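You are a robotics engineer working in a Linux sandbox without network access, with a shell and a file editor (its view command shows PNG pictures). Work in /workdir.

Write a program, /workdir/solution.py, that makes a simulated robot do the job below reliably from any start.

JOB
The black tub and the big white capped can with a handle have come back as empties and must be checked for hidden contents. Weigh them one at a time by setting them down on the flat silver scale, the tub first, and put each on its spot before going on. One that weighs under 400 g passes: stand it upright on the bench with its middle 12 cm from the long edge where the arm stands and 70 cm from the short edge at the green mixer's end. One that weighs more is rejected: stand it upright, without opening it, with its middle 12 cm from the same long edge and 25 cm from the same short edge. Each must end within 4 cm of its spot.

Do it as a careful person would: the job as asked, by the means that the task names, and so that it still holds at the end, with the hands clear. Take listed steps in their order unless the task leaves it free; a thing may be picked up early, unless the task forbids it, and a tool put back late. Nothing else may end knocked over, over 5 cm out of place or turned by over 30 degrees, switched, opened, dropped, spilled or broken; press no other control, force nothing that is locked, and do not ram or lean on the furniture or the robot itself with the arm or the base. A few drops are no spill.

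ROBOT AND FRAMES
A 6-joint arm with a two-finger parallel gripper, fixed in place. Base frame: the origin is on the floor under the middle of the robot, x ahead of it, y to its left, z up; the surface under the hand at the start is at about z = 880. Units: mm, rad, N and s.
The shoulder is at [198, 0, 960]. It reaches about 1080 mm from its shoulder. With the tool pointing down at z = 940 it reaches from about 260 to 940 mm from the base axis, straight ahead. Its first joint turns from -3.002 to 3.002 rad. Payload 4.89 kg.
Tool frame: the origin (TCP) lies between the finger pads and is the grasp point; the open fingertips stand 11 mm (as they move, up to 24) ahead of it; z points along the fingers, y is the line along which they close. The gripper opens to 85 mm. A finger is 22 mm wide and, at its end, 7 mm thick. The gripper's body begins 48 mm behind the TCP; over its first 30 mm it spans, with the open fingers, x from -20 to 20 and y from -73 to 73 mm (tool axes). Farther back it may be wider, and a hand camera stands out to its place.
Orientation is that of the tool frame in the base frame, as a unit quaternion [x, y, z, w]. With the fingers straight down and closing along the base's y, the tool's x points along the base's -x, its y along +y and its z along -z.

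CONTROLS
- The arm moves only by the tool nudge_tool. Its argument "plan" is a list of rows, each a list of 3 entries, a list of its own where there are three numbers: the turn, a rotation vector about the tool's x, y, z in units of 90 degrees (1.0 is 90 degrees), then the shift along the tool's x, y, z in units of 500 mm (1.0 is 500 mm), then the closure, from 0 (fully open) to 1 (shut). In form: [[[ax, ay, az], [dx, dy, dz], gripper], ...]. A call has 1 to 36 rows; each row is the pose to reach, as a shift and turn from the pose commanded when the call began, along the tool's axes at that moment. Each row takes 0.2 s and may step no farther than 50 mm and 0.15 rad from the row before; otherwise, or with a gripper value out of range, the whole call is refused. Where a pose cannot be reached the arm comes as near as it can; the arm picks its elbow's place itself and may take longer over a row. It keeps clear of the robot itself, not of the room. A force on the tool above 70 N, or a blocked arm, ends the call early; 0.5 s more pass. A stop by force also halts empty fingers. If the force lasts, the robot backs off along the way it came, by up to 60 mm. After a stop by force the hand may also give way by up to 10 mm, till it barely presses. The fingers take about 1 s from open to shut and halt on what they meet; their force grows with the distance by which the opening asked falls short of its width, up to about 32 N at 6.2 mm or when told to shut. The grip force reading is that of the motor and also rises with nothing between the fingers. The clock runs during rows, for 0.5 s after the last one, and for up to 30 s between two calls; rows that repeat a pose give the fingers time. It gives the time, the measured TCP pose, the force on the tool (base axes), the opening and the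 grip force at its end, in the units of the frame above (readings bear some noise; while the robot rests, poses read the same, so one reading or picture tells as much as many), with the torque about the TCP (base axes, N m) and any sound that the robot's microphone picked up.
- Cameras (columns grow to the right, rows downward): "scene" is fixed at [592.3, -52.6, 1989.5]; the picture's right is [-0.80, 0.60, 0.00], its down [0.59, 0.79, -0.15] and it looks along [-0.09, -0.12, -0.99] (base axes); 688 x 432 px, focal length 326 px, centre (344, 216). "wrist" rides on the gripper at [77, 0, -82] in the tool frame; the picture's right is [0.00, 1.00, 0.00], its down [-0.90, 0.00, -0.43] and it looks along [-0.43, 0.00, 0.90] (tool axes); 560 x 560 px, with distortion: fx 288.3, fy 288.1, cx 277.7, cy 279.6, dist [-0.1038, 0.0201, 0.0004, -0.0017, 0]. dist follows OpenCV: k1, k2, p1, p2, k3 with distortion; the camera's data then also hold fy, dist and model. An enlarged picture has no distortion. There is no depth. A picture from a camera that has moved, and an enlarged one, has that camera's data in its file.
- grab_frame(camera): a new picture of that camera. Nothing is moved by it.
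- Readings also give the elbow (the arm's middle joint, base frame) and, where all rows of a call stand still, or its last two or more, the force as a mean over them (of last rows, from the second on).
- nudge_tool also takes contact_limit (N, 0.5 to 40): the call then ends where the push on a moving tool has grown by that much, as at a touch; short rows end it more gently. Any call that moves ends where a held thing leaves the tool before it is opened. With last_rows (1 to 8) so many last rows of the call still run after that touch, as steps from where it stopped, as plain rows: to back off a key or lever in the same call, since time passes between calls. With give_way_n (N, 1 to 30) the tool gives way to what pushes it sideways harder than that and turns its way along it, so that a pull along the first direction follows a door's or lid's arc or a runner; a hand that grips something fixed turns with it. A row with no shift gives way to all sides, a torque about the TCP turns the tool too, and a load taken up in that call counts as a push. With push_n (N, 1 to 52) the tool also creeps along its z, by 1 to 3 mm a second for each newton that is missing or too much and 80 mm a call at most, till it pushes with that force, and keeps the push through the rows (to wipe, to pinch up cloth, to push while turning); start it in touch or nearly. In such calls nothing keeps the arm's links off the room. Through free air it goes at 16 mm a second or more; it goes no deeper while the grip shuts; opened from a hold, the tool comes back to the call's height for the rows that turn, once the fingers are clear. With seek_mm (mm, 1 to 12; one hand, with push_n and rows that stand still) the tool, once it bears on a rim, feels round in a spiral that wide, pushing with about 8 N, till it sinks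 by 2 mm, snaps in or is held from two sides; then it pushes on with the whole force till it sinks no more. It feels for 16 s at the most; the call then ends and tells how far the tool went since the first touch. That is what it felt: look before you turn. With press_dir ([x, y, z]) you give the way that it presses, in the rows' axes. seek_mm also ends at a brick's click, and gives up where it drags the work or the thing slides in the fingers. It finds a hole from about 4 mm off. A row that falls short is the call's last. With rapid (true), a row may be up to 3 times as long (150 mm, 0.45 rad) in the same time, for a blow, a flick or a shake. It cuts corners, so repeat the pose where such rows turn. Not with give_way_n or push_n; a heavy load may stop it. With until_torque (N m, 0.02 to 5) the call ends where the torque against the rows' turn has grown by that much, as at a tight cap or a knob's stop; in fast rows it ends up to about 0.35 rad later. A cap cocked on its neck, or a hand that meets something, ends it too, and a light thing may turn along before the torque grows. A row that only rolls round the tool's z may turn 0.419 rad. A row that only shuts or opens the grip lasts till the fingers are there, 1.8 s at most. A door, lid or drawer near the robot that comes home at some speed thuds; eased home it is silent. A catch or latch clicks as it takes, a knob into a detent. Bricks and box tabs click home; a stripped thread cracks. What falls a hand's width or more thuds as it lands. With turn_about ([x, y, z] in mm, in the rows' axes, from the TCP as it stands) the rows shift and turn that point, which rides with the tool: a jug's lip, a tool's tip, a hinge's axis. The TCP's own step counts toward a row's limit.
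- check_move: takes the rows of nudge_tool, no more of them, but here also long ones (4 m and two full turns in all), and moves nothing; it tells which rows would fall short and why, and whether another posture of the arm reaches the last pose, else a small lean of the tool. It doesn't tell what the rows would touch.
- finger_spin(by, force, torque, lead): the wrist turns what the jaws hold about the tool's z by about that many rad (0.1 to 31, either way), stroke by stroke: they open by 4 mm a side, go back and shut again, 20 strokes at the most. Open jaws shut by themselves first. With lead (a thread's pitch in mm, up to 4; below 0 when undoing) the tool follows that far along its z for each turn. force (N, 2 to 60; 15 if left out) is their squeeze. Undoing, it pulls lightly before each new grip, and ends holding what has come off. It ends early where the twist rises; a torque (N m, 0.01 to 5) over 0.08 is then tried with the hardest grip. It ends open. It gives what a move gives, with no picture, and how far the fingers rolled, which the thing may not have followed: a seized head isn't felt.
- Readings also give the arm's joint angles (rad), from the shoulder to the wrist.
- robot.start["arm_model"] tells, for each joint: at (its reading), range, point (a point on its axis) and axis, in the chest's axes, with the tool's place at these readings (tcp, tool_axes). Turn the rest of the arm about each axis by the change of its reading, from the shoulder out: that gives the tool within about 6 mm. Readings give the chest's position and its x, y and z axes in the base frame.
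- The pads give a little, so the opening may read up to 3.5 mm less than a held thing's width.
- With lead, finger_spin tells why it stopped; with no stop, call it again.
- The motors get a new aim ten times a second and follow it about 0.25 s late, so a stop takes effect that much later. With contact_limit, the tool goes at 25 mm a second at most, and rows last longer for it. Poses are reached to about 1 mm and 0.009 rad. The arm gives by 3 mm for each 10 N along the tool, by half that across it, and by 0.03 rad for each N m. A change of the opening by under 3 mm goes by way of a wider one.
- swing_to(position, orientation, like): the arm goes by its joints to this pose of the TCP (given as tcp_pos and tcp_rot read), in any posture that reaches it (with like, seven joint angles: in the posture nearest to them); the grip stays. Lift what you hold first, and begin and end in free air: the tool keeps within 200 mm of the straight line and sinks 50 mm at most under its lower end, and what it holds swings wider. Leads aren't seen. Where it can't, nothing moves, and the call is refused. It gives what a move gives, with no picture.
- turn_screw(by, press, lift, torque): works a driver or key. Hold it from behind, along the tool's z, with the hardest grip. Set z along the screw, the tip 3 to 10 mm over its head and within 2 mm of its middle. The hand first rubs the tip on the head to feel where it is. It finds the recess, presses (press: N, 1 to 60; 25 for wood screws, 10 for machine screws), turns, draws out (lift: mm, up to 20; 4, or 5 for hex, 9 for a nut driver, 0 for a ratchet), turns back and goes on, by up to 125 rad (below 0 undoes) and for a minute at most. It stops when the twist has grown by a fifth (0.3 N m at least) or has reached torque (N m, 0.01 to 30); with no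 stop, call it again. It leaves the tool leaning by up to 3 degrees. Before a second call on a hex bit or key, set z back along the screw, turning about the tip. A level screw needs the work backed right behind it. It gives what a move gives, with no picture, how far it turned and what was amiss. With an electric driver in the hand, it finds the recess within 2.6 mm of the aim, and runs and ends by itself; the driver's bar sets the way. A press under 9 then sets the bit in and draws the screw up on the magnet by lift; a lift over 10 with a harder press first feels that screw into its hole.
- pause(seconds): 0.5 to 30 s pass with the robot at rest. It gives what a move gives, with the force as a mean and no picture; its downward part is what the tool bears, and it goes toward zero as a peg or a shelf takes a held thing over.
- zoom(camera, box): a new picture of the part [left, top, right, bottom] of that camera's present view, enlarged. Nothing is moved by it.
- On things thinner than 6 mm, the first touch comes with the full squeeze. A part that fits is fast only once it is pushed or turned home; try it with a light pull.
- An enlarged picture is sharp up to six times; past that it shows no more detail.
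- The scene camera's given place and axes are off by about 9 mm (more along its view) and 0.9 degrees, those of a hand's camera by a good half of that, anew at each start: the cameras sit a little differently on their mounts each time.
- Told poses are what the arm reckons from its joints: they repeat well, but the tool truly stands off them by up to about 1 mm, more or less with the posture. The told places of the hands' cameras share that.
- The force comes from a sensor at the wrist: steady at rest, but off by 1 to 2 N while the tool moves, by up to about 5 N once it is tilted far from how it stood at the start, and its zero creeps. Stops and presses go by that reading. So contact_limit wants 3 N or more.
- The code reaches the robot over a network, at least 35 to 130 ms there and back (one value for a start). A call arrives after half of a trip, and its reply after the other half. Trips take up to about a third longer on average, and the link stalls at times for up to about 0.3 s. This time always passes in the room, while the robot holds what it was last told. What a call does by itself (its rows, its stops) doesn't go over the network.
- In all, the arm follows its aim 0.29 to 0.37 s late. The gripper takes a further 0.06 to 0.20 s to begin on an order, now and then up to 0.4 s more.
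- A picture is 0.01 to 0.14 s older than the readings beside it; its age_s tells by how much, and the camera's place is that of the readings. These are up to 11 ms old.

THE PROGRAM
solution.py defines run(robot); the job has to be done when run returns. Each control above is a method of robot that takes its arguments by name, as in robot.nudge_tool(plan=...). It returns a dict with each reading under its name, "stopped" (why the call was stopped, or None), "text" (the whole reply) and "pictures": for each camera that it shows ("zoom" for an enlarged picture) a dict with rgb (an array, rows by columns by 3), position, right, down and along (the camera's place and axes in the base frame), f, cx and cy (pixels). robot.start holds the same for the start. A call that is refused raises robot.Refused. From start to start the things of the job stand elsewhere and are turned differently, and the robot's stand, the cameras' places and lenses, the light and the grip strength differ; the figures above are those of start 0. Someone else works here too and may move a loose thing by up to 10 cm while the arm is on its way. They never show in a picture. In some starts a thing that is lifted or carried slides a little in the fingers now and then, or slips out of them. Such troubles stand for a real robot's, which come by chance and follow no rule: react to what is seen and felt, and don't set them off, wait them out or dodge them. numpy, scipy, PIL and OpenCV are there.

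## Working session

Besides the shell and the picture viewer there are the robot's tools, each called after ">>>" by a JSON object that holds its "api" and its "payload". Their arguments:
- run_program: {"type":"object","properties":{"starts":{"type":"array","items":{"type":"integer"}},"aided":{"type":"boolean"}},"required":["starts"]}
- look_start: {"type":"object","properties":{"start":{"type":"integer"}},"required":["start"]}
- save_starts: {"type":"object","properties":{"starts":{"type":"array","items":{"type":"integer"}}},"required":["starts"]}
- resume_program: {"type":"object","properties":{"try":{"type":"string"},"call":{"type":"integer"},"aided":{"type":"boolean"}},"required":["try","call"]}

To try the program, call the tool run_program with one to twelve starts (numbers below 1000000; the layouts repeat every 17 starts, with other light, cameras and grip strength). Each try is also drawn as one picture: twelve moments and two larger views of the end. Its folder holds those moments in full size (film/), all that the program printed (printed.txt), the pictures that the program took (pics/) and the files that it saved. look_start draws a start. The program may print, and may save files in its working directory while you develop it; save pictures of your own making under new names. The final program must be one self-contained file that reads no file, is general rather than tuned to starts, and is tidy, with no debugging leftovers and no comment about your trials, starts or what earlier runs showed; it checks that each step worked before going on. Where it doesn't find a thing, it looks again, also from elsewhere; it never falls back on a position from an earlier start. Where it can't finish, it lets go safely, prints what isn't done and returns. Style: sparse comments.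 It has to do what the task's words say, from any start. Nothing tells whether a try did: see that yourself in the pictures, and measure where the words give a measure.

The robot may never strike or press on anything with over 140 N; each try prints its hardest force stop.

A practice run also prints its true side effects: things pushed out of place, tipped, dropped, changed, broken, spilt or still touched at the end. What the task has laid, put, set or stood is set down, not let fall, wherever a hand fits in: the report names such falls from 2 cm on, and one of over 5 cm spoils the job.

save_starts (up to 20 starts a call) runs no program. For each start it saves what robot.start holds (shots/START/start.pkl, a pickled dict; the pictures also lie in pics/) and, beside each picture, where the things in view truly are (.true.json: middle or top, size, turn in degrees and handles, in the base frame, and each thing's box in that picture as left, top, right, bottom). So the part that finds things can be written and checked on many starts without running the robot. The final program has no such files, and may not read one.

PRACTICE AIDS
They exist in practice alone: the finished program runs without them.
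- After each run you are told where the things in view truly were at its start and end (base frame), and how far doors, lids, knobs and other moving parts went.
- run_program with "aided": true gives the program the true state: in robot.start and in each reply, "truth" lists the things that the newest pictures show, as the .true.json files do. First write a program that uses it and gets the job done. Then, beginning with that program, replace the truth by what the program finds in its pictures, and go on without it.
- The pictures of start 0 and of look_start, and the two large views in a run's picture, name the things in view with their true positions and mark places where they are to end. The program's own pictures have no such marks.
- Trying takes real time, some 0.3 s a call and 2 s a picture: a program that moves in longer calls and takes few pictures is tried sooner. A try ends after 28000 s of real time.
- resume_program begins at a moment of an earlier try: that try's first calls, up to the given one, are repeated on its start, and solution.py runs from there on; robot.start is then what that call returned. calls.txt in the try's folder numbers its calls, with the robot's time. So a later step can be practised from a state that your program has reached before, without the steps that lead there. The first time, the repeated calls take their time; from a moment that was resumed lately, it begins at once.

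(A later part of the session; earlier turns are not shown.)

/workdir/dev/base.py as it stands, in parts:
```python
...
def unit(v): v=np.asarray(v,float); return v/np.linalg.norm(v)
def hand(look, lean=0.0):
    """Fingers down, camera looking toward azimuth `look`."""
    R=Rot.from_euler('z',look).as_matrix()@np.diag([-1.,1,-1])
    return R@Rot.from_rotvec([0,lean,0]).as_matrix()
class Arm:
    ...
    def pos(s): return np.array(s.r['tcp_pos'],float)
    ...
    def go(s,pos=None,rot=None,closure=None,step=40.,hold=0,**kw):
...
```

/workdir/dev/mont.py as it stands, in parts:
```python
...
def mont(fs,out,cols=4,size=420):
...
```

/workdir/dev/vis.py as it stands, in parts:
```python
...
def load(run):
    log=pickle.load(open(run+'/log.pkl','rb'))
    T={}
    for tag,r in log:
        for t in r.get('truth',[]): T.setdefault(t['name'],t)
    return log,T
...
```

View /workdir/pics/m.png

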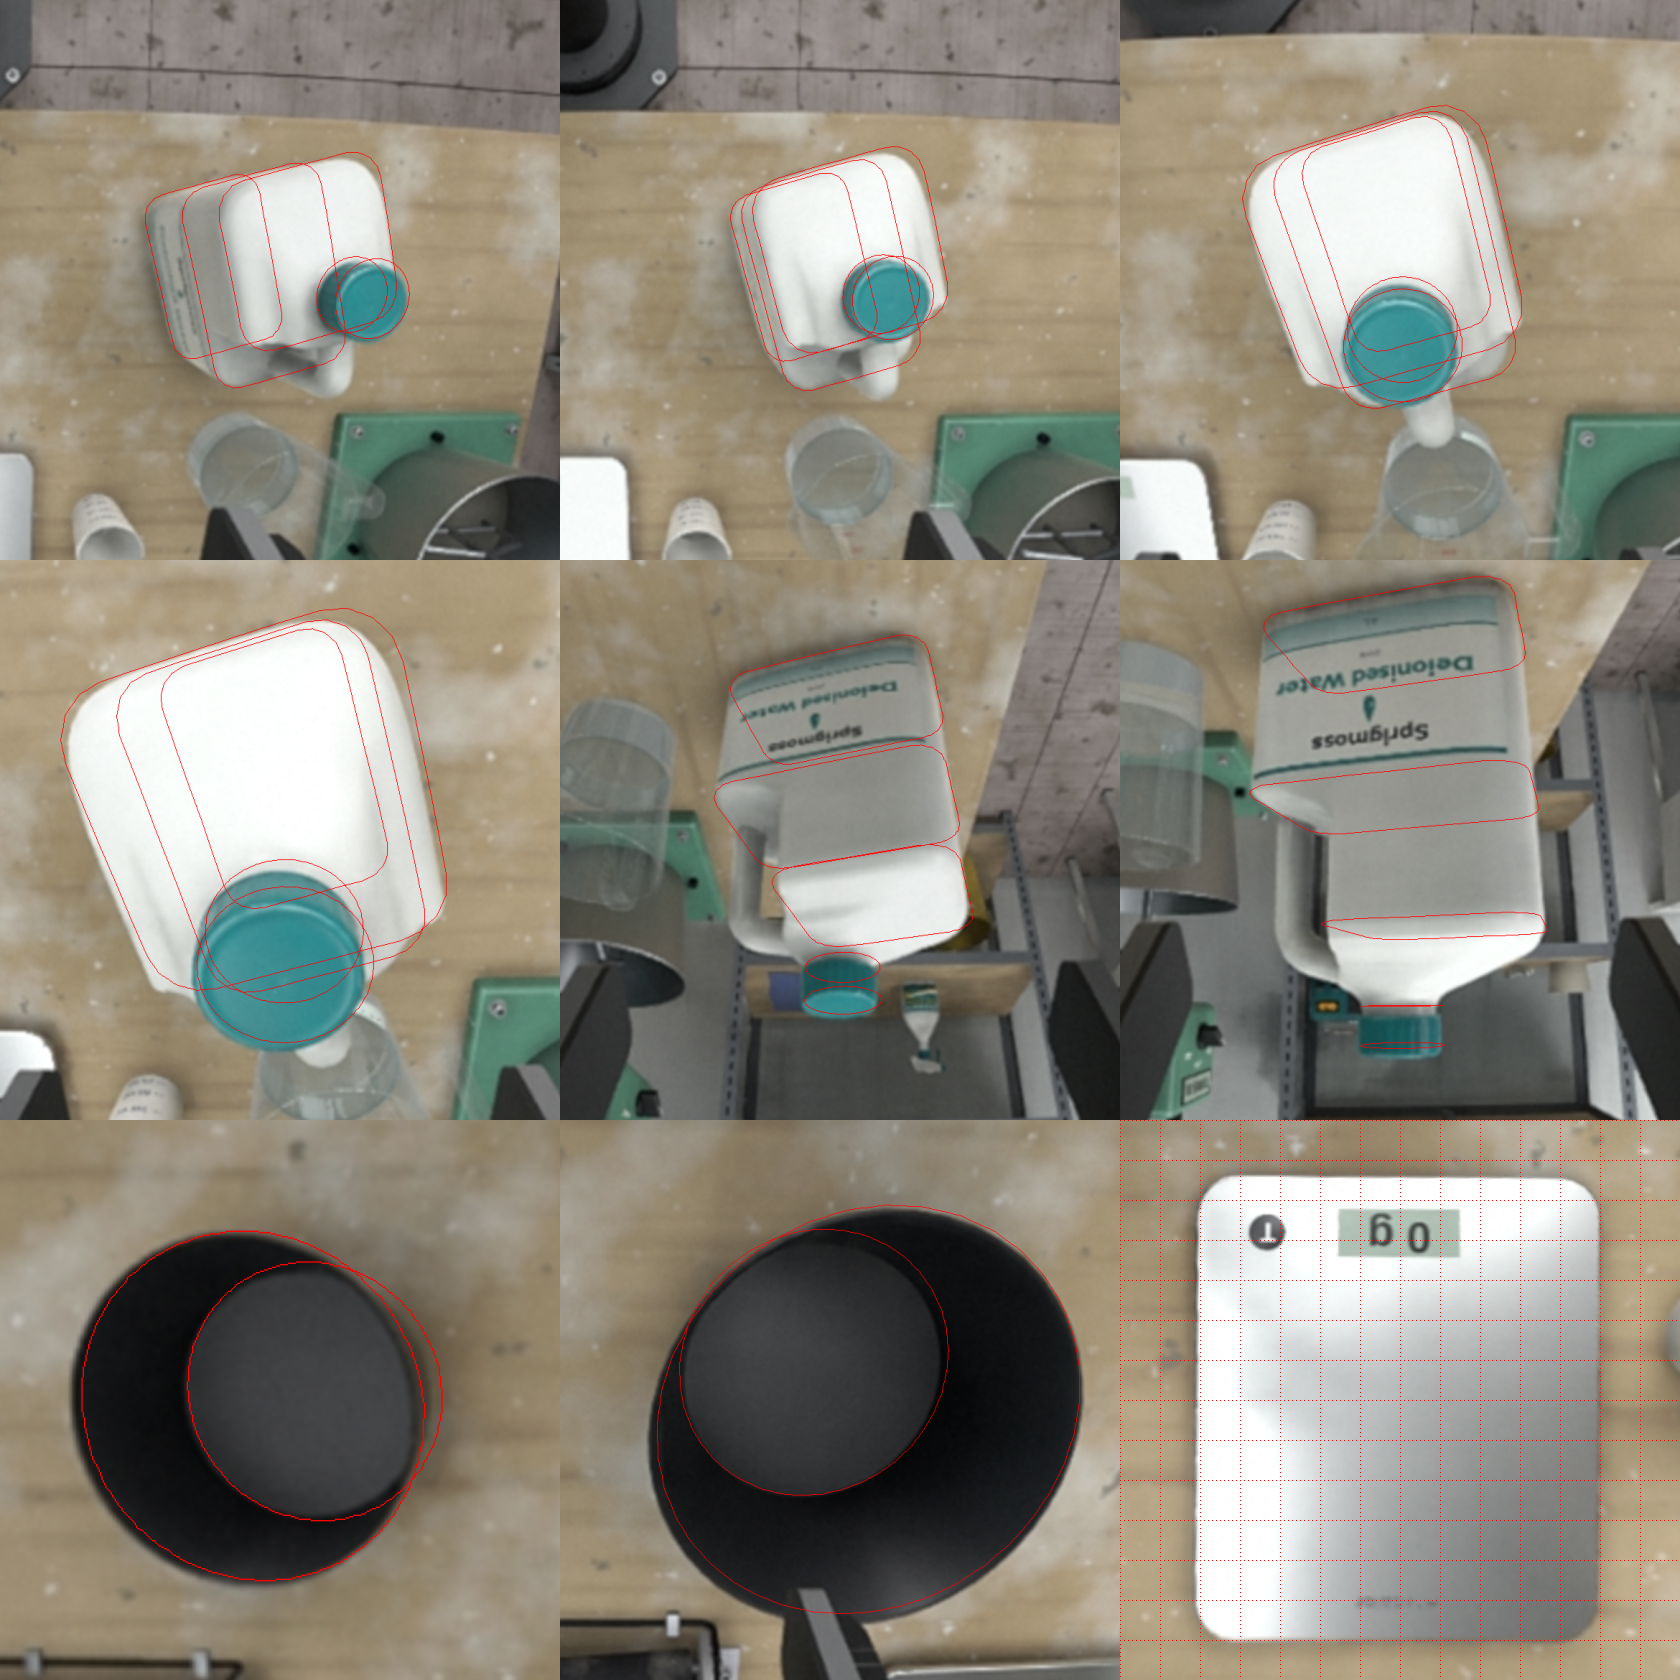

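```bash
cd /workdir && sed -i "s/^        print('go'.*/        pass/" dev/base.py && cat > dev/e5.py <<'EOF'
def run(robot):
    a=Arm(robot)
    T={t['name']:t for t in robot.start['truth']}
    pan=np.array(T['kitchen scale pan']['top'])
    v=unit([1,-1,0]); R=hand(-np.pi/4)
    log=[('start',robot.start)]
    a.go([a.pos[0],a.pos[1],1250])
    a.go(pan-v*20+[0,0,330],R,1.0)
    a.go(pan-v*20+[0,0,40],R)
    a.go(pan-v*20+[0,0,10],R,step=1.5,contact_limit=3)
    for k in range(22):
        r=robot.nudge_tool(plan=[[[0,0,0],[0,0,(-1.0 if k==0 else 0.45)/500],1.0]]*2)
        r=robot.pause(seconds=1.5)
        z=robot.zoom(camera='wrist',box=[200,45,360,205]); log.append((r['ft_force'][2],z))
    a.r=r
    a.go(a.pos+[0,0,80])
    pickle.dump(log,open('log.pkl','wb'))
EOF
cat dev/base.py dev/e5.py > solution.py
```

```text
(no output)
```

>>> {"api": "run_program", "payload": {"starts": [1], "aided": true}}

```text
start 1: the program ran to its end; ended at 82 s after 71 calls; force stops 0; side effects: none; picture: runs/009_start1/film.png
truly, at the start (base frame, mm): mortar tub middle [135.0, -477.0, 928.0], turned -152.0 degrees; kitchen scale pan top [569.0, -496.0, 898.0], turned -135.0 degrees; bench front strip top [265.0, -308.0, 880.0], turned -135.0 degrees; deionised water jug middle [625.0, 2.0, 1014.0], turned 19.0 degrees; lid middle [625.0, 2.0, 1140.0], turned 19.0 degrees; measuring jug middle [715.0, -175.0, 952.0], turned 45.0 degrees; dosing cup middle [652.0, -338.0, 923.0], turned -135.0 degrees; mixer switch middle [902.0, 31.0, 1157.0], turned to -60.0 degrees (shut -60.0, open 60.0)
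truly, at the end (base frame, mm): mortar tub middle [135.0, -477.0, 928.0], turned -152.0 degrees; kitchen scale pan top [569.0, -496.0, 898.0], turned -135.0 degrees; bench front strip top [265.0, -308.0, 880.0], turned -135.0 degrees; deionised water jug middle [625.0, 2.0, 1014.0], turned 19.0 degrees; kitchen scale middle [557.0, -483.0, 889.0], turned -135.0 degrees; kitchen scale tare button middle [449.0, -467.0, 899.0], slid to -0.0 (shut 0.0, open 2.0); dosing cup middle [652.0, -338.0, 923.0], turned -135.0 degrees; measuring jug middle [715.0, -175.0, 952.0], turned 45.0 degrees; emergency stop middle [276.0, -779.0, 961.0], slid to 0.0 (shut 0.0, open 7.0); belt direction switch middle [220.0, -723.0, 944.0], turned to -35.0 degrees (shut -35.0, open 35.0); belt start button middle [175.0, -679.0, 943.0], slid to -0.0 (shut 0.0, open 4.0)
truly, parts that move: mixer switch turns from -60 (shut) to 60 (open) degrees: -60 at the start, -60 to -60 on the way, -60 at the end; kitchen scale tare button slides from 0 (shut) to 2 (open) mm: -0 at the start, -0 to -0 on the way, -0 at the end; emergency stop slides from 0 (shut) to 7 (open) mm: 0 at the start, 0 to 0 on the way, 0 at the end; belt direction switch turns from -35 (shut) to 35 (open) degrees: -35 at the start, -35 to -35 on the way, -35 at the end; belt start button slides from 0 (shut) to 4 (open) mm: -0 at the start, -0 to -0 on the way, -0 at the end
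```

```bash
cd /workdir; ls; ls dev runs; cat dev/base.py; cat dev/vis.py
```

```text
dev
pics
runs
shots
solution.py
start0
dev:
base.py
e1.py
e2.py
e3.py
e4.py
e5.py
mont.py
t1.py
t2.py
t3.py
t4.py
vis.py

runs:
002_start1
003_start13
004_start13
005_start13
006_start1
006_start13
006_start7
008_start0
008_start1
008_start11
008_start12
008_start15
008_start16
008_start2
008_start3
008_start4
008_start5
008_start7
008_start9
009_start1
import numpy as np, cv2, pickle
from scipy.spatial.transform import Rotation as Rot
UP=np.array([0,0,1.])
def unit(v): v=np.asarray(v,float); return v/np.linalg.norm(v)
def hand(look, lean=0.0):
    """Fingers down, camera looking toward azimuth `look`."""
    R=Rot.from_euler('z',look).as_matrix()@np.diag([-1.,1,-1])
    return R@Rot.from_rotvec([0,lean,0]).as_matrix()
class Arm:
    def __init__(s,robot):
        s.robot=robot; s.r=robot.start; s.closure=0.0
    @property
    def pos(s): return np.array(s.r['tcp_pos'],float)
    @property
    def rot(s): return Rot.from_quat(s.r['tcp_rot']).as_matrix()
    def go(s,pos=None,rot=None,closure=None,step=40.,hold=0,**kw):
        p0,R0=s.pos,s.rot
        pos=p0 if pos is None else np.array(pos,float)
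        rot=R0 if rot is None else rot
        if closure is not None: s.closure=closure
        d=R0.T@(pos-p0); w=Rot.from_matrix(R0.T@rot).as_rotvec()
        n=int(np.ceil(max(np.linalg.norm(d)/step,np.linalg.norm(w)/0.12,1)))
        if n>36-hold:
            s.go(p0+(pos-p0)/2,R0@Rot.from_rotvec(w/2).as_matrix(),step=step,**kw)
            return s.go(pos,rot,step=step,hold=hold,**kw)
        f=list(np.arange(1,n+1)/n)+[1.]*hold
        plan=[[(w*k/(np.pi/2)).tolist(),(d*k/500).tolist(),s.closure] for k in f]
        s.r=s.robot.nudge_tool(plan=plan,**kw)
        pass
        return s.r
import numpy as np, cv2, pickle, glob, json
from scipy.spatial.transform import Rotation as Rot
from scipy.optimize import least_squares
from scipy import ndimage as ndi

class View:
    def __init__(self, picture, fix=None):
        self.rgb = np.asarray(picture['rgb'])[:, :, :3]
        self.given_pos = np.array(picture['position'], float)
        axes = np.array([picture['right'], picture['down'], picture['along']], float).T
        self.given_axes = Rot.from_matrix(axes).as_matrix()
        f = picture['f']
        self.K = np.array([[f, 0, picture['cx']], [0, picture.get('fy', f), picture['cy']], [0, 0, 1.0]])
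        self.dist = np.array(picture.get('dist', np.zeros(5)), float)
        self.correct(np.zeros(6) if fix is None else fix)
        self.valid = np.ones(self.rgb.shape[:2], bool)

    def correct(self, fix):
        self.pos = self.given_pos + self.given_axes @ fix[:3]
        self.axes = self.given_axes @ Rot.from_rotvec(fix[3:6]).as_matrix()

    def project(self, points):
        c = (np.asarray(points, float) - self.pos) @ self.axes
        z = np.maximum(c[..., 2], 1e-3)
        x, y = c[..., 0] / z, c[..., 1] / z
        r2 = x * x + y * y
        k1, k2, p1, p2, k3 = self.dist
        q = np.minimum(r2, 3.5)
        s = 1 + q * (k1 + q * (k2 + q * k3))
        xd = x * s + 2 * p1 * x * y + p2 * (q + 2 * x * x) * (r2 < 3.5)
        yd = y * s + 2 * p2 * x * y + p1 * (q + 2 * y * y) * (r2 < 3.5)
        px = np.stack([xd * self.K[0, 0] + self.K[0, 2], yd * self.K[1, 1] + self.K[1, 2]], -1)
        px[(r2 >= 3.5) | (c[..., 2] <= 0)] = -1e4
        return px

    def bearings(self, pixels):
        pts = np.asarray(pixels, float).reshape(-1, 1, 2)
        n = cv2.undistortPointsIter(pts, self.K, self.dist, None, None, (cv2.TERM_CRITERIA_COUNT, 20, 0))[:, 0]
        n = np.c_[n, np.ones(len(n))]
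        return n / np.linalg.norm(n, axis=1, keepdims=True)

    def on_plane(self, pixels, z):
        d = self.bearings(pixels) @ self.axes.T
        return self.pos + d * ((z - self.pos[2]) / d[:, 2:])

    def sample(self, image, points):
        px = self.project(points).astype(np.float32)
        seen = cv2.remap(self.valid.astype(np.uint8), px[..., 0], px[..., 1], cv2.INTER_NEAREST) > 0
        return cv2.remap(image, px[..., 0], px[..., 1], cv2.INTER_LINEAR, borderMode=cv2.BORDER_REPLICATE), seen

def hand_mask():
    m=np.ones((560,560),np.uint8)
    poly=np.array([[0,395],[70,385],[120,315],[200,315],[205,400],[215,470],[345,470],[355,400],[360,315],[440,315],[490,385],[560,395],[560,560],[0,560]])
    cv2.fillPoly(m,[poly],0)
    return m>0

def calibrate(views, z0=880., verbose=False):
    sift = cv2.SIFT_create(1500, contrastThreshold=0.012)
    feats = []
    for v in views:
        grey = cv2.cvtColor(v.rgb, cv2.COLOR_RGB2GRAY)
        keys, desc = sift.detectAndCompute(grey, v.valid.astype(np.uint8))
        feats.append((v.bearings([k.pt for k in keys]), desc))
    I, J, A, B = [], [], [], []
    for i in range(len(views)):
        for j in range(i):
            for m, n in cv2.BFMatcher().knnMatch(feats[i][1], feats[j][1], k=2):
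                if m.distance < 0.75 * n.distance:
                    I.append(i); J.append(j); A.append(feats[i][0][m.queryIdx]); B.append(feats[j][0][m.trainIdx])
    I, J, A, B = map(np.array, (I, J, A, B))
    def rays(fix):
        for v in views: v.correct(fix)
        pos, axes = np.array([v.pos for v in views]), np.array([v.axes for v in views])
        return pos[I], np.einsum('nij,nj->ni', axes[I], A), pos[J], np.einsum('nij,nj->ni', axes[J], B)
    def gaps(x):
        p, a, q, b = rays(x)
        base = (q - p) / np.linalg.norm(q - p, axis=1, keepdims=True)
        na, nb = np.cross(base, a), np.cross(base, b)
        across = 290 * np.sum(na * b, 1) / np.sqrt(np.sum(na * na + nb * nb, 1))
        pa = p + a * ((x[6] - p[:, 2]) / a[:, 2])[:, None]
        pb = q + b * ((x[6] - q[:, 2]) / b[:, 2])[:, None]
        return across, (pa - pb)[:, :2]
    x = np.r_[np.zeros(6), z0]
    x0=x.copy()
    prior = np.array([6, 6, 6, .01, .01, .01, 3])
    for gate, flat, scale in ((14, 0, 3), (4, 25, 1), (1.5, 6, .5), (1.2, 3.5, .4)):
        across, plane = gaps(x)
        good = np.abs(across) < gate
        level = good & (np.linalg.norm(plane, axis=1) < flat)
        def cost(y):
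            across, plane = gaps(y)
            return np.r_[across[good], plane[level].ravel() / 3, (y - x0) / prior * .5]
        x = least_squares(cost, x, loss='cauchy', f_scale=scale, x_scale=prior).x
        if verbose: print(good.sum(), level.sum(), len(good), x[:3].round(1), np.degrees(x[3:6]).round(2), x[6].round(1), np.median(np.abs(gaps(x)[0][good])).round(2))
    rays(x)
    return x, good.sum(), level.sum()

def load(run):
    log=pickle.load(open(run+'/log.pkl','rb'))
    T={}
    for tag,r in log:
        for t in r.get('truth',[]): T.setdefault(t['name'],t)
    return log,T
U=np.array([1,1,0])/2**.5; V=np.array([1,-1,0])/2**.5
def corner(T): return np.array(T['bench front strip']['top'])+830*U-130*V
def grid(T,z=880,res=2.,a=(-80,1300),b=(-60,720)):
    aa,bb=np.meshgrid(np.arange(a[1],a[0],-res),np.arange(b[0],b[1],res))
    o=corner(T); P=o-aa[...,None]*U+bb[...,None]*V; P[...,2]=z
    return P
```

```bash
cd /workdir; cat dev/mont.py; cat dev/t3.py; cat dev/t4.py; cat dev/e5.py; ls runs/009_start1/pics
```

```text
import cv2,glob,sys,numpy as np,os
def mont(fs,out,cols=4,size=420):
    ims=[]
    for f in fs:
        im=cv2.imread(f) if isinstance(f,str) else f
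        s=size/max(im.shape[:2]); im=cv2.resize(im,None,fx=s,fy=s,interpolation=cv2.INTER_AREA)
        c=np.zeros((size,size,3),np.uint8); c[:im.shape[0],:im.shape[1]]=im[:size,:size]
        if isinstance(f,str): cv2.putText(c,os.path.basename(f)[:-4],(3,15),0,.5,(0,0,255),1)
        ims.append(c)
    while len(ims)%cols: ims.append(ims[0]*0)
    cv2.imwrite(out,np.vstack([np.hstack(ims[i:i+cols]) for i in range(0,len(ims),cols)]))
if __name__=='__main__':
    fs=sorted(f for f in glob.glob(sys.argv[1]+'/pics/*.png'))
    a=int(sys.argv[2]) if len(sys.argv)>2 else 0; b=int(sys.argv[3]) if len(sys.argv)>3 else a+16
    print(len(fs)); mont(fs[a:b],'pics/m.png')
import sys; sys.path.insert(0,'dev')
from vis import *
out=[]
def blur(a,s): return cv2.GaussianBlur(a,(0,0),s)
for run in sorted(glob.glob('runs/008_*')):
    log,T=load(run); x=pickle.load(open(run+'/fix.pkl','rb'))
    vs=[View(r['pictures']['wrist'],x) for t,r in log if t=='survey']
    P=grid(T,res=2.5,a=(-60,1200),b=(-40,660),z=x[6]); F=[];S=[];D=[]
    for v in vs:
        v.valid=hand_mask()
        im,s=v.sample(v.rgb.astype(np.float32),P)
        l=np.log(blur(im,1.3)+8)
        L=l.mean(2); y=(l[...,0]+l[...,1])/2-l[...,2]
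        F.append(np.dstack([L,y])); S.append(cv2.erode(s.astype(np.uint8),np.ones((5,5)))>0)
        d=v.pos-P; D.append(d[...,:2]/d[...,2:])
    best=np.full(P.shape[:2],9.,np.float32)
    for i in range(len(vs)):
        for j in range(i):
            s=S[i]&S[j]&(np.linalg.norm(D[i]-D[j],axis=2)>.3)
            if s.sum()<500: continue
            d=F[i]-F[j]
            d-=np.median(d[s],0)
            w=(s&(np.abs(d[...,0])<.25)&(np.abs(d[...,1])<.08)).astype(np.float32)
            d-=blur(d*w[...,None],14)/(blur(w,14)[...,None]+.02)
            e=np.sqrt(blur(d[...,0]**2+(2*d[...,1])**2,3))
            best=np.where(s,np.minimum(best,e),best)
    im=cv2.applyColorMap(np.clip(best/.08*255,0,255).astype(np.uint8),cv2.COLORMAP_TURBO)
    cv2.putText(im,run[-7:],(3,15),0,.5,(255,255,255),1); out.append(im)
cv2.imwrite('pics/m.png',np.vstack([np.hstack(out[i:i+3]) for i in range(0,12,3)]))
import sys; sys.path.insert(0,'dev')
from vis import *
from mont import mont
log=pickle.load(open('runs/004_start13/e1.pkl','rb')); log2=pickle.load(open('runs/005_start13/e2.pkl','rb'))
T={t['name']:t for t in log[0][1]['truth']}
vs=[View(r['pictures']['wrist']) for t,r in log if 'wrist' in r['pictures']]
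for v in vs: v.valid=hand_mask()
x,g,l=calibrate(vs,verbose=True)
v2=[View(r['pictures'].get('wrist') or r['pictures']['zoom'],x) for t,r in log2]
jug=np.array(T['deionised water jug']['centre']); yaw=np.radians(T['deionised water jug']['yaw']); jug[2]=880
R=Rot.from_euler('z',yaw).as_matrix()
def rr(x0,x1,hy,r,z):
    pts=[]
    for cx,cy,a0 in ((x1-r,hy-r,0),(x0+r,hy-r,90),(x0+r,r-hy,180),(x1-r,r-hy,270)):
        for a in np.radians(np.linspace(a0,a0+90,5)): pts.append([cx+r*np.cos(a),cy+r*np.sin(a),z])
    return np.array(pts)
def dense(p): 
    p=np.vstack([p,p[:1]]); return np.vstack([np.linspace(a,b,6) for a,b in zip(p[:-1],p[1:])])
def draw(v,curves,c,half,S=3):
    im=cv2.resize(v.rgb[...,::-1],None,fx=S,fy=S,interpolation=cv2.INTER_CUBIC)
    for cu in curves: cv2.polylines(im,[((v.project(dense(cu))+.5)*S-.5).round().astype(np.int32)],True,(0,0,255),1)
    p=(v.project(c[None])[0]*S).astype(int); h=half*S
    return im[max(p[1]-h,0):p[1]+h,max(p[0]-h,0):p[0]+h]
t=np.linspace(0,2*np.pi,40); circ=lambda r,z:np.c_[r*np.cos(t),r*np.sin(t),z+0*t]
cur=[c@R.T+jug for c in (rr(-85,85,59,22,6),rr(-85,85,59,22,125),rr(-85,35,59,22,205),circ(24,249),circ(24,271))]
ims=[draw(vs[i],cur,jug+[0,0,150],130) for i in (1,2,3,4,5,6)]
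tub=np.array([291,-404,880.]); cur=[circ(81,95)+tub,circ(70,0)+tub]
ims+=[draw(vs[1],cur,tub+[0,0,50],70),draw(v2[0],cur,tub+[0,0,50],130)]
pan=np.array(T['kitchen scale pan']['top'])
aa,bb=np.meshgrid(np.arange(-140,140,.5),np.arange(-160,120,.5)); P=pan+aa[...,None]*U+bb[...,None]*V
im,_=v2[6].sample(v2[6].rgb,P); im=im[...,::-1].copy()
for k in range(0,560,40): im[k,::4]=(0,0,255); im[::4,k]=(0,0,255)
ims.append(im)
mont(ims,'pics/m.png',3,560)
def run(robot):
    a=Arm(robot)
    T={t['name']:t for t in robot.start['truth']}
    pan=np.array(T['kitchen scale pan']['top'])
    v=unit([1,-1,0]); R=hand(-np.pi/4)
    log=[('start',robot.start)]
    a.go([a.pos[0],a.pos[1],1250])
    a.go(pan-v*20+[0,0,330],R,1.0)
    a.go(pan-v*20+[0,0,40],R)
    a.go(pan-v*20+[0,0,10],R,step=1.5,contact_limit=3)
    for k in range(22):
        r=robot.nudge_tool(plan=[[[0,0,0],[0,0,(-1.0 if k==0 else 0.45)/500],1.0]]*2)
        r=robot.pause(seconds=1.5)
        z=robot.zoom(camera='wrist',box=[200,45,360,205]); log.append((r['ft_force'][2],z))
    a.r=r
    a.go(a.pos+[0,0,80])
    pickle.dump(log,open('log.pkl','wb'))
000_scene.json
000_scene.png
000_wrist.json
000_wrist.png
009_zoom.json
009_zoom.png
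012_zoom.json
012_zoom.png
016_zoom.json
016_zoom.png
019_zoom.json
019_zoom.png
023_zoom.json
023_zoom.png
026_zoom.json
026_zoom.png
030_zoom.json
030_zoom.png
033_zoom.json
033_zoom.png
037_zoom.json
037_zoom.png
040_zoom.json
040_zoom.png
044_zoom.json
044_zoom.png
047_zoom.json
047_zoom.png
051_zoom.json
051_zoom.png
054_zoom.json
054_zoom.png
058_zoom.json
058_zoom.png
061_zoom.json
061_zoom.png
065_zoom.json
065_zoom.png
068_zoom.json
068_zoom.png
072_zoom.json
072_zoom.png
075_zoom.json
075_zoom.png
079_zoom.json
079_zoom.png
082_zoom.json
082_zoom.png
```

```bash
cd /workdir; python3 - <<'E'
import sys; sys.path.insert(0,'dev')
from mont import mont
import pickle,cv2,numpy as np
log=pickle.load(open('runs/009_start1/log.pkl','rb'))
ims=[]
for f,z in log[1:]:
    im=z['pictures']['zoom']['rgb'][...,::-1]
    im=np.ascontiguousarray(im[::-1,::-1]); cv2.putText(im,'%.1f'%f,(5,40),0,1.2,(0,0,255),2)
    ims.append(im)
print(ims[0].shape, {k:v for k,v in log[1][1]['pictures']['zoom'].items() if k!='rgb'})
mont(ims,'pics/m.png',6,260)
E
```

```text
(560, 560, 3) {'position': array([ 500.4, -427.6, 1004.5]), 'right': array([ 0.7083,  0.7059, -0.0046]), 'down': array([ 0.6387, -0.6379,  0.4305]), 'along': array([ 0.301 , -0.3078, -0.9026]), 'f': 900.2, 'cx': 270.4, 'cy': 794.7, 'age_s': 0.041}
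```

View /workdir/pics/m.png

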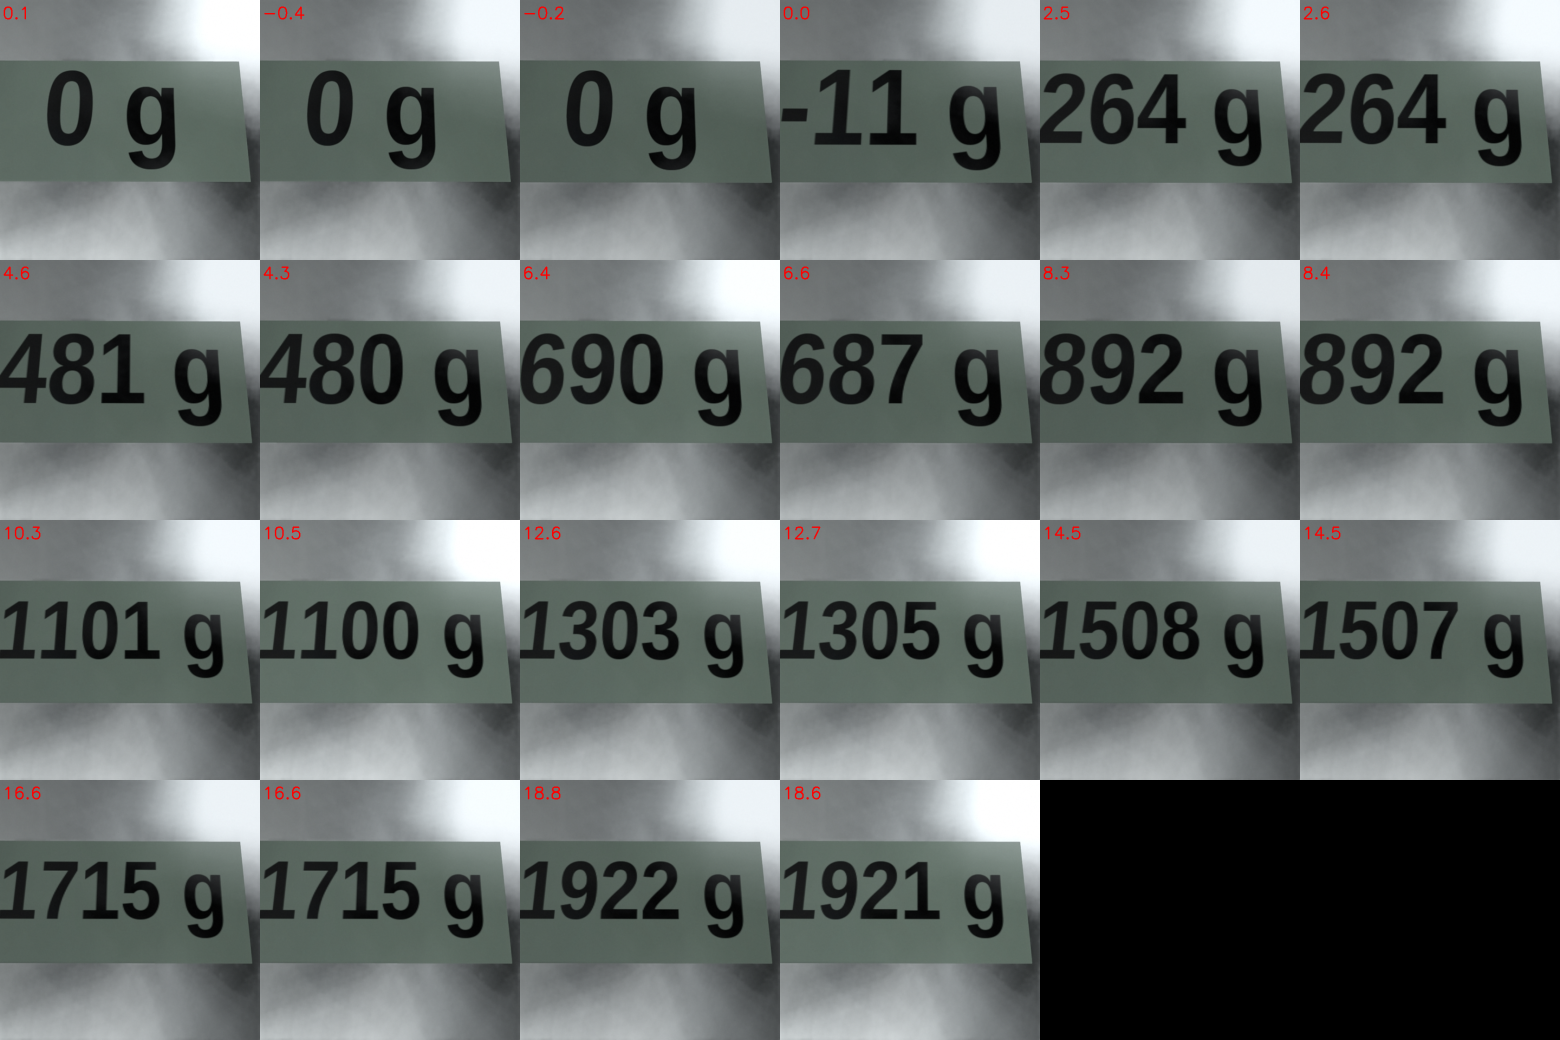

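```bash
cd /workdir; python3 - <<'E'
import sys; sys.path.insert(0,'dev')
from mont import mont
import glob
fs=sorted(glob.glob('runs/008_start7/pics/*.png')); print(fs)
mont(fs[:9],'pics/m.png',3,540)
E
```

```text
['runs/008_start7/pics/000_scene.png', 'runs/008_start7/pics/000_wrist.png', 'runs/008_start7/pics/003_wrist.png', 'runs/008_start7/pics/006_wrist.png', 'runs/008_start7/pics/008_wrist.png', 'runs/008_start7/pics/011_wrist.png', 'runs/008_start7/pics/013_wrist.png', 'runs/008_start7/pics/016_wrist.png', 'runs/008_start7/pics/017_scene.png']
```

View /workdir/pics/m.png

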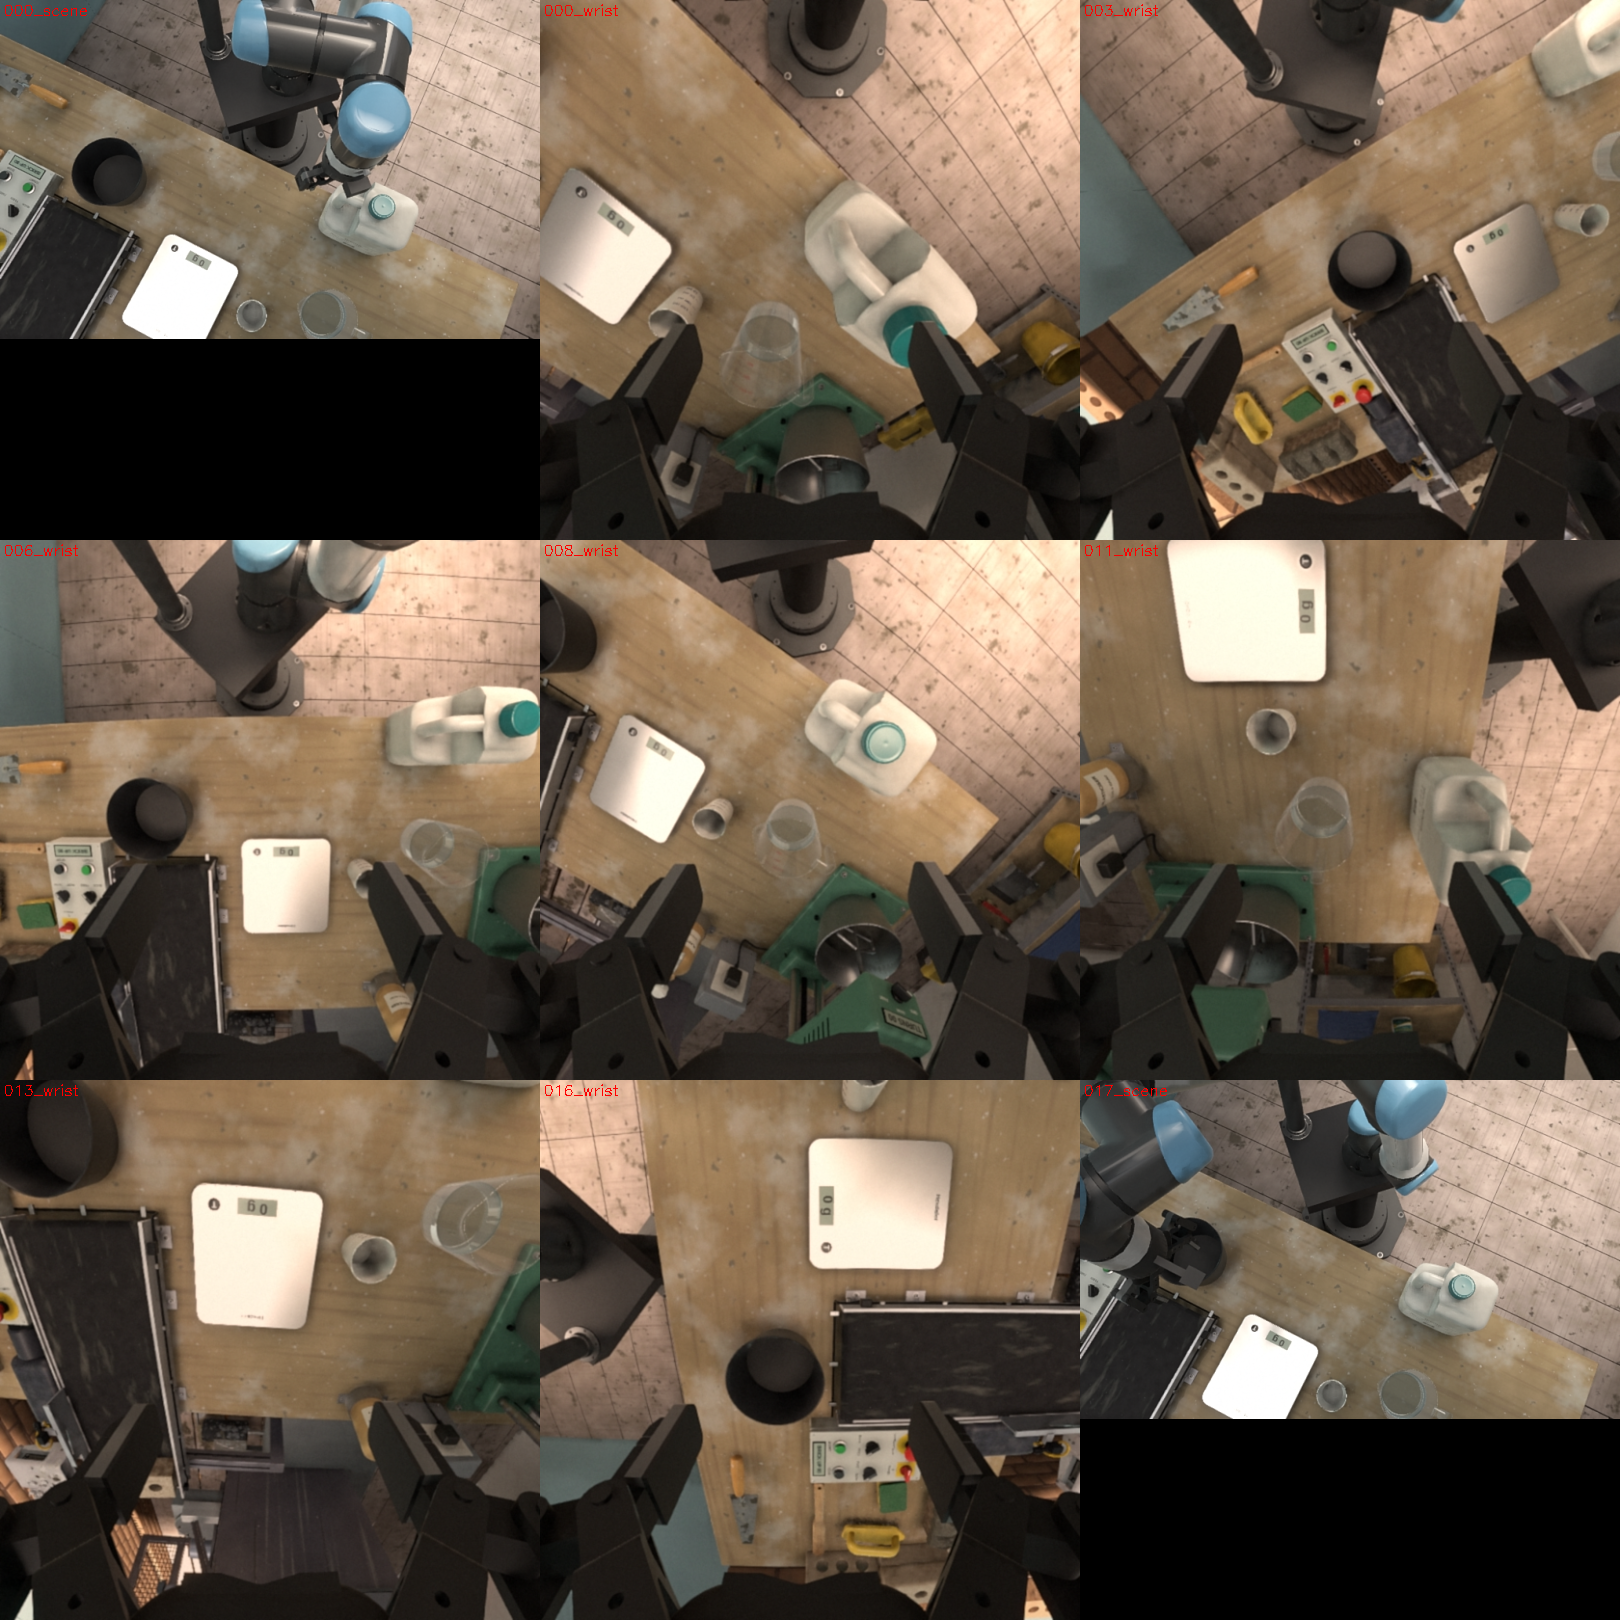

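```bash
cd /workdir; ls runs/009_start1 runs/009_start1/film | head -40; cat runs/009_start1/pics/009_zoom.json; echo; cat runs/008_start7/pics/003_wrist.json; echo; head -5 runs/009_start1/calls.txt; df -h /workdir | tail -1
python3 - <<'E'
import sys; sys.path.insert(0,'dev')
from vis import *
log,T=load('runs/008_start7')
for k,t in T.items(): print(k,{a:b for a,b in t.items() if a not in('name','box','boxes')})
E
```

```text
runs/009_start1:
calls.txt
film
film.png
log.pkl
pics
printed.txt
solution.py

runs/009_start1/film:
00_0s.png
01_6s.png
02_13s.png
03_26s.png
04_32s.png
05_39s.png
06_45s.png
07_52s.png
08_58s.png
09_71s.png
10_77s.png
11_82s.png
{"position": [500.4, -427.6, 1004.5], "right": [0.7083, 0.7059, -0.0046], "down": [0.6387, -0.6379, 0.4305], "along": [0.301, -0.3078, -0.9026], "f": 900.2, "cx": 270.4, "cy": 794.7, "age_s": 0.041}
{"position": [160.5, -373.0, 1491.8], "right": [0.9655, 0.2602, -0.0007], "down": [0.2493, -0.9243, 0.2891], "along": [0.0746, -0.2793, -0.9573], "f": 288.3, "cx": 277.7, "cy": 279.6, "fy": 288.1, "dist": [-0.1038, 0.0201, 0.0004, -0.0017, 0], "model": "radial", "age_s": 0.048}
1 1.1 s nudge_tool
2 3.9 s nudge_tool
3 6.2 s nudge_tool
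4 9.6 s nudge_tool
5 10.7 s nudge_tool
/dev/vda        252G  1.8G   80G   3% /
mortar tub {'centre': [242.0, -519.0, 928.0], 'size': [164.0, 160.0, 95.0], 'yaw': 162.0, 'tilt': 0, 'foot_top_z': [880.0, 975.0]}
kitchen scale pan {'top': [573.0, -460.0, 898.0], 'size': [176.0, 150.0], 'yaw': -135.0}
bench front strip {'top': [301.0, -343.0, 880.0], 'size': [1600.0, 240.0], 'yaw': -135.0}
deionised water jug {'centre': [537.0, 5.0, 1014.0], 'size': [170.0, 118.0, 268.0], 'yaw': -134.0, 'tilt': 0, 'foot_top_z': [880.0, 1148.0], 'handles': [[489.0, -45.0, 1051.0]]}
lid {'centre': [537.0, 5.0, 1140.0], 'size': [48.0, 48.0, 22.0], 'yaw': -134.0, 'tilt': 0, 'foot_top_z': [1129.0, 1151.0]}
measuring jug {'centre': [719.0, -140.0, 952.0], 'size': [173.0, 120.0, 145.0], 'yaw': 45.0, 'tilt': 0, 'foot_top_z': [880.0, 1025.0], 'handles': [[776.0, -83.0, 960.0]]}
dosing cup {'centre': [655.0, -302.0, 923.0], 'size': [66.0, 64.0, 85.0], 'yaw': -135.0, 'tilt': 0, 'foot_top_z': [880.0, 965.0]}
mixer switch {'centre': [938.0, -4.0, 1157.0], 'handles': [[934.0, -1.0, 1157.0]], 'moves': 'turns', 'axis': [0.71, -0.71, 0.0], 'pivot': [944.0, -11.0, 1157.0], 'now': -60.0, 'shut_open': [-60.0, 60.0]}
kitchen scale {'centre': [560.0, -447.0, 889.0], 'size': [200.0, 230.0, 18.0], 'yaw': -135.0, 'tilt': 0, 'foot_top_z': [880.0, 898.0]}
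kitchen scale tare button {'centre': [453.0, -431.0, 899.0], 'handles': [[453.0, -431.0, 901.0]], 'moves': 'slides', 'axis': [0.0, 0.0, -1.0], 'now': -0.0, 'shut_open': [0.0, 2.0]}
```

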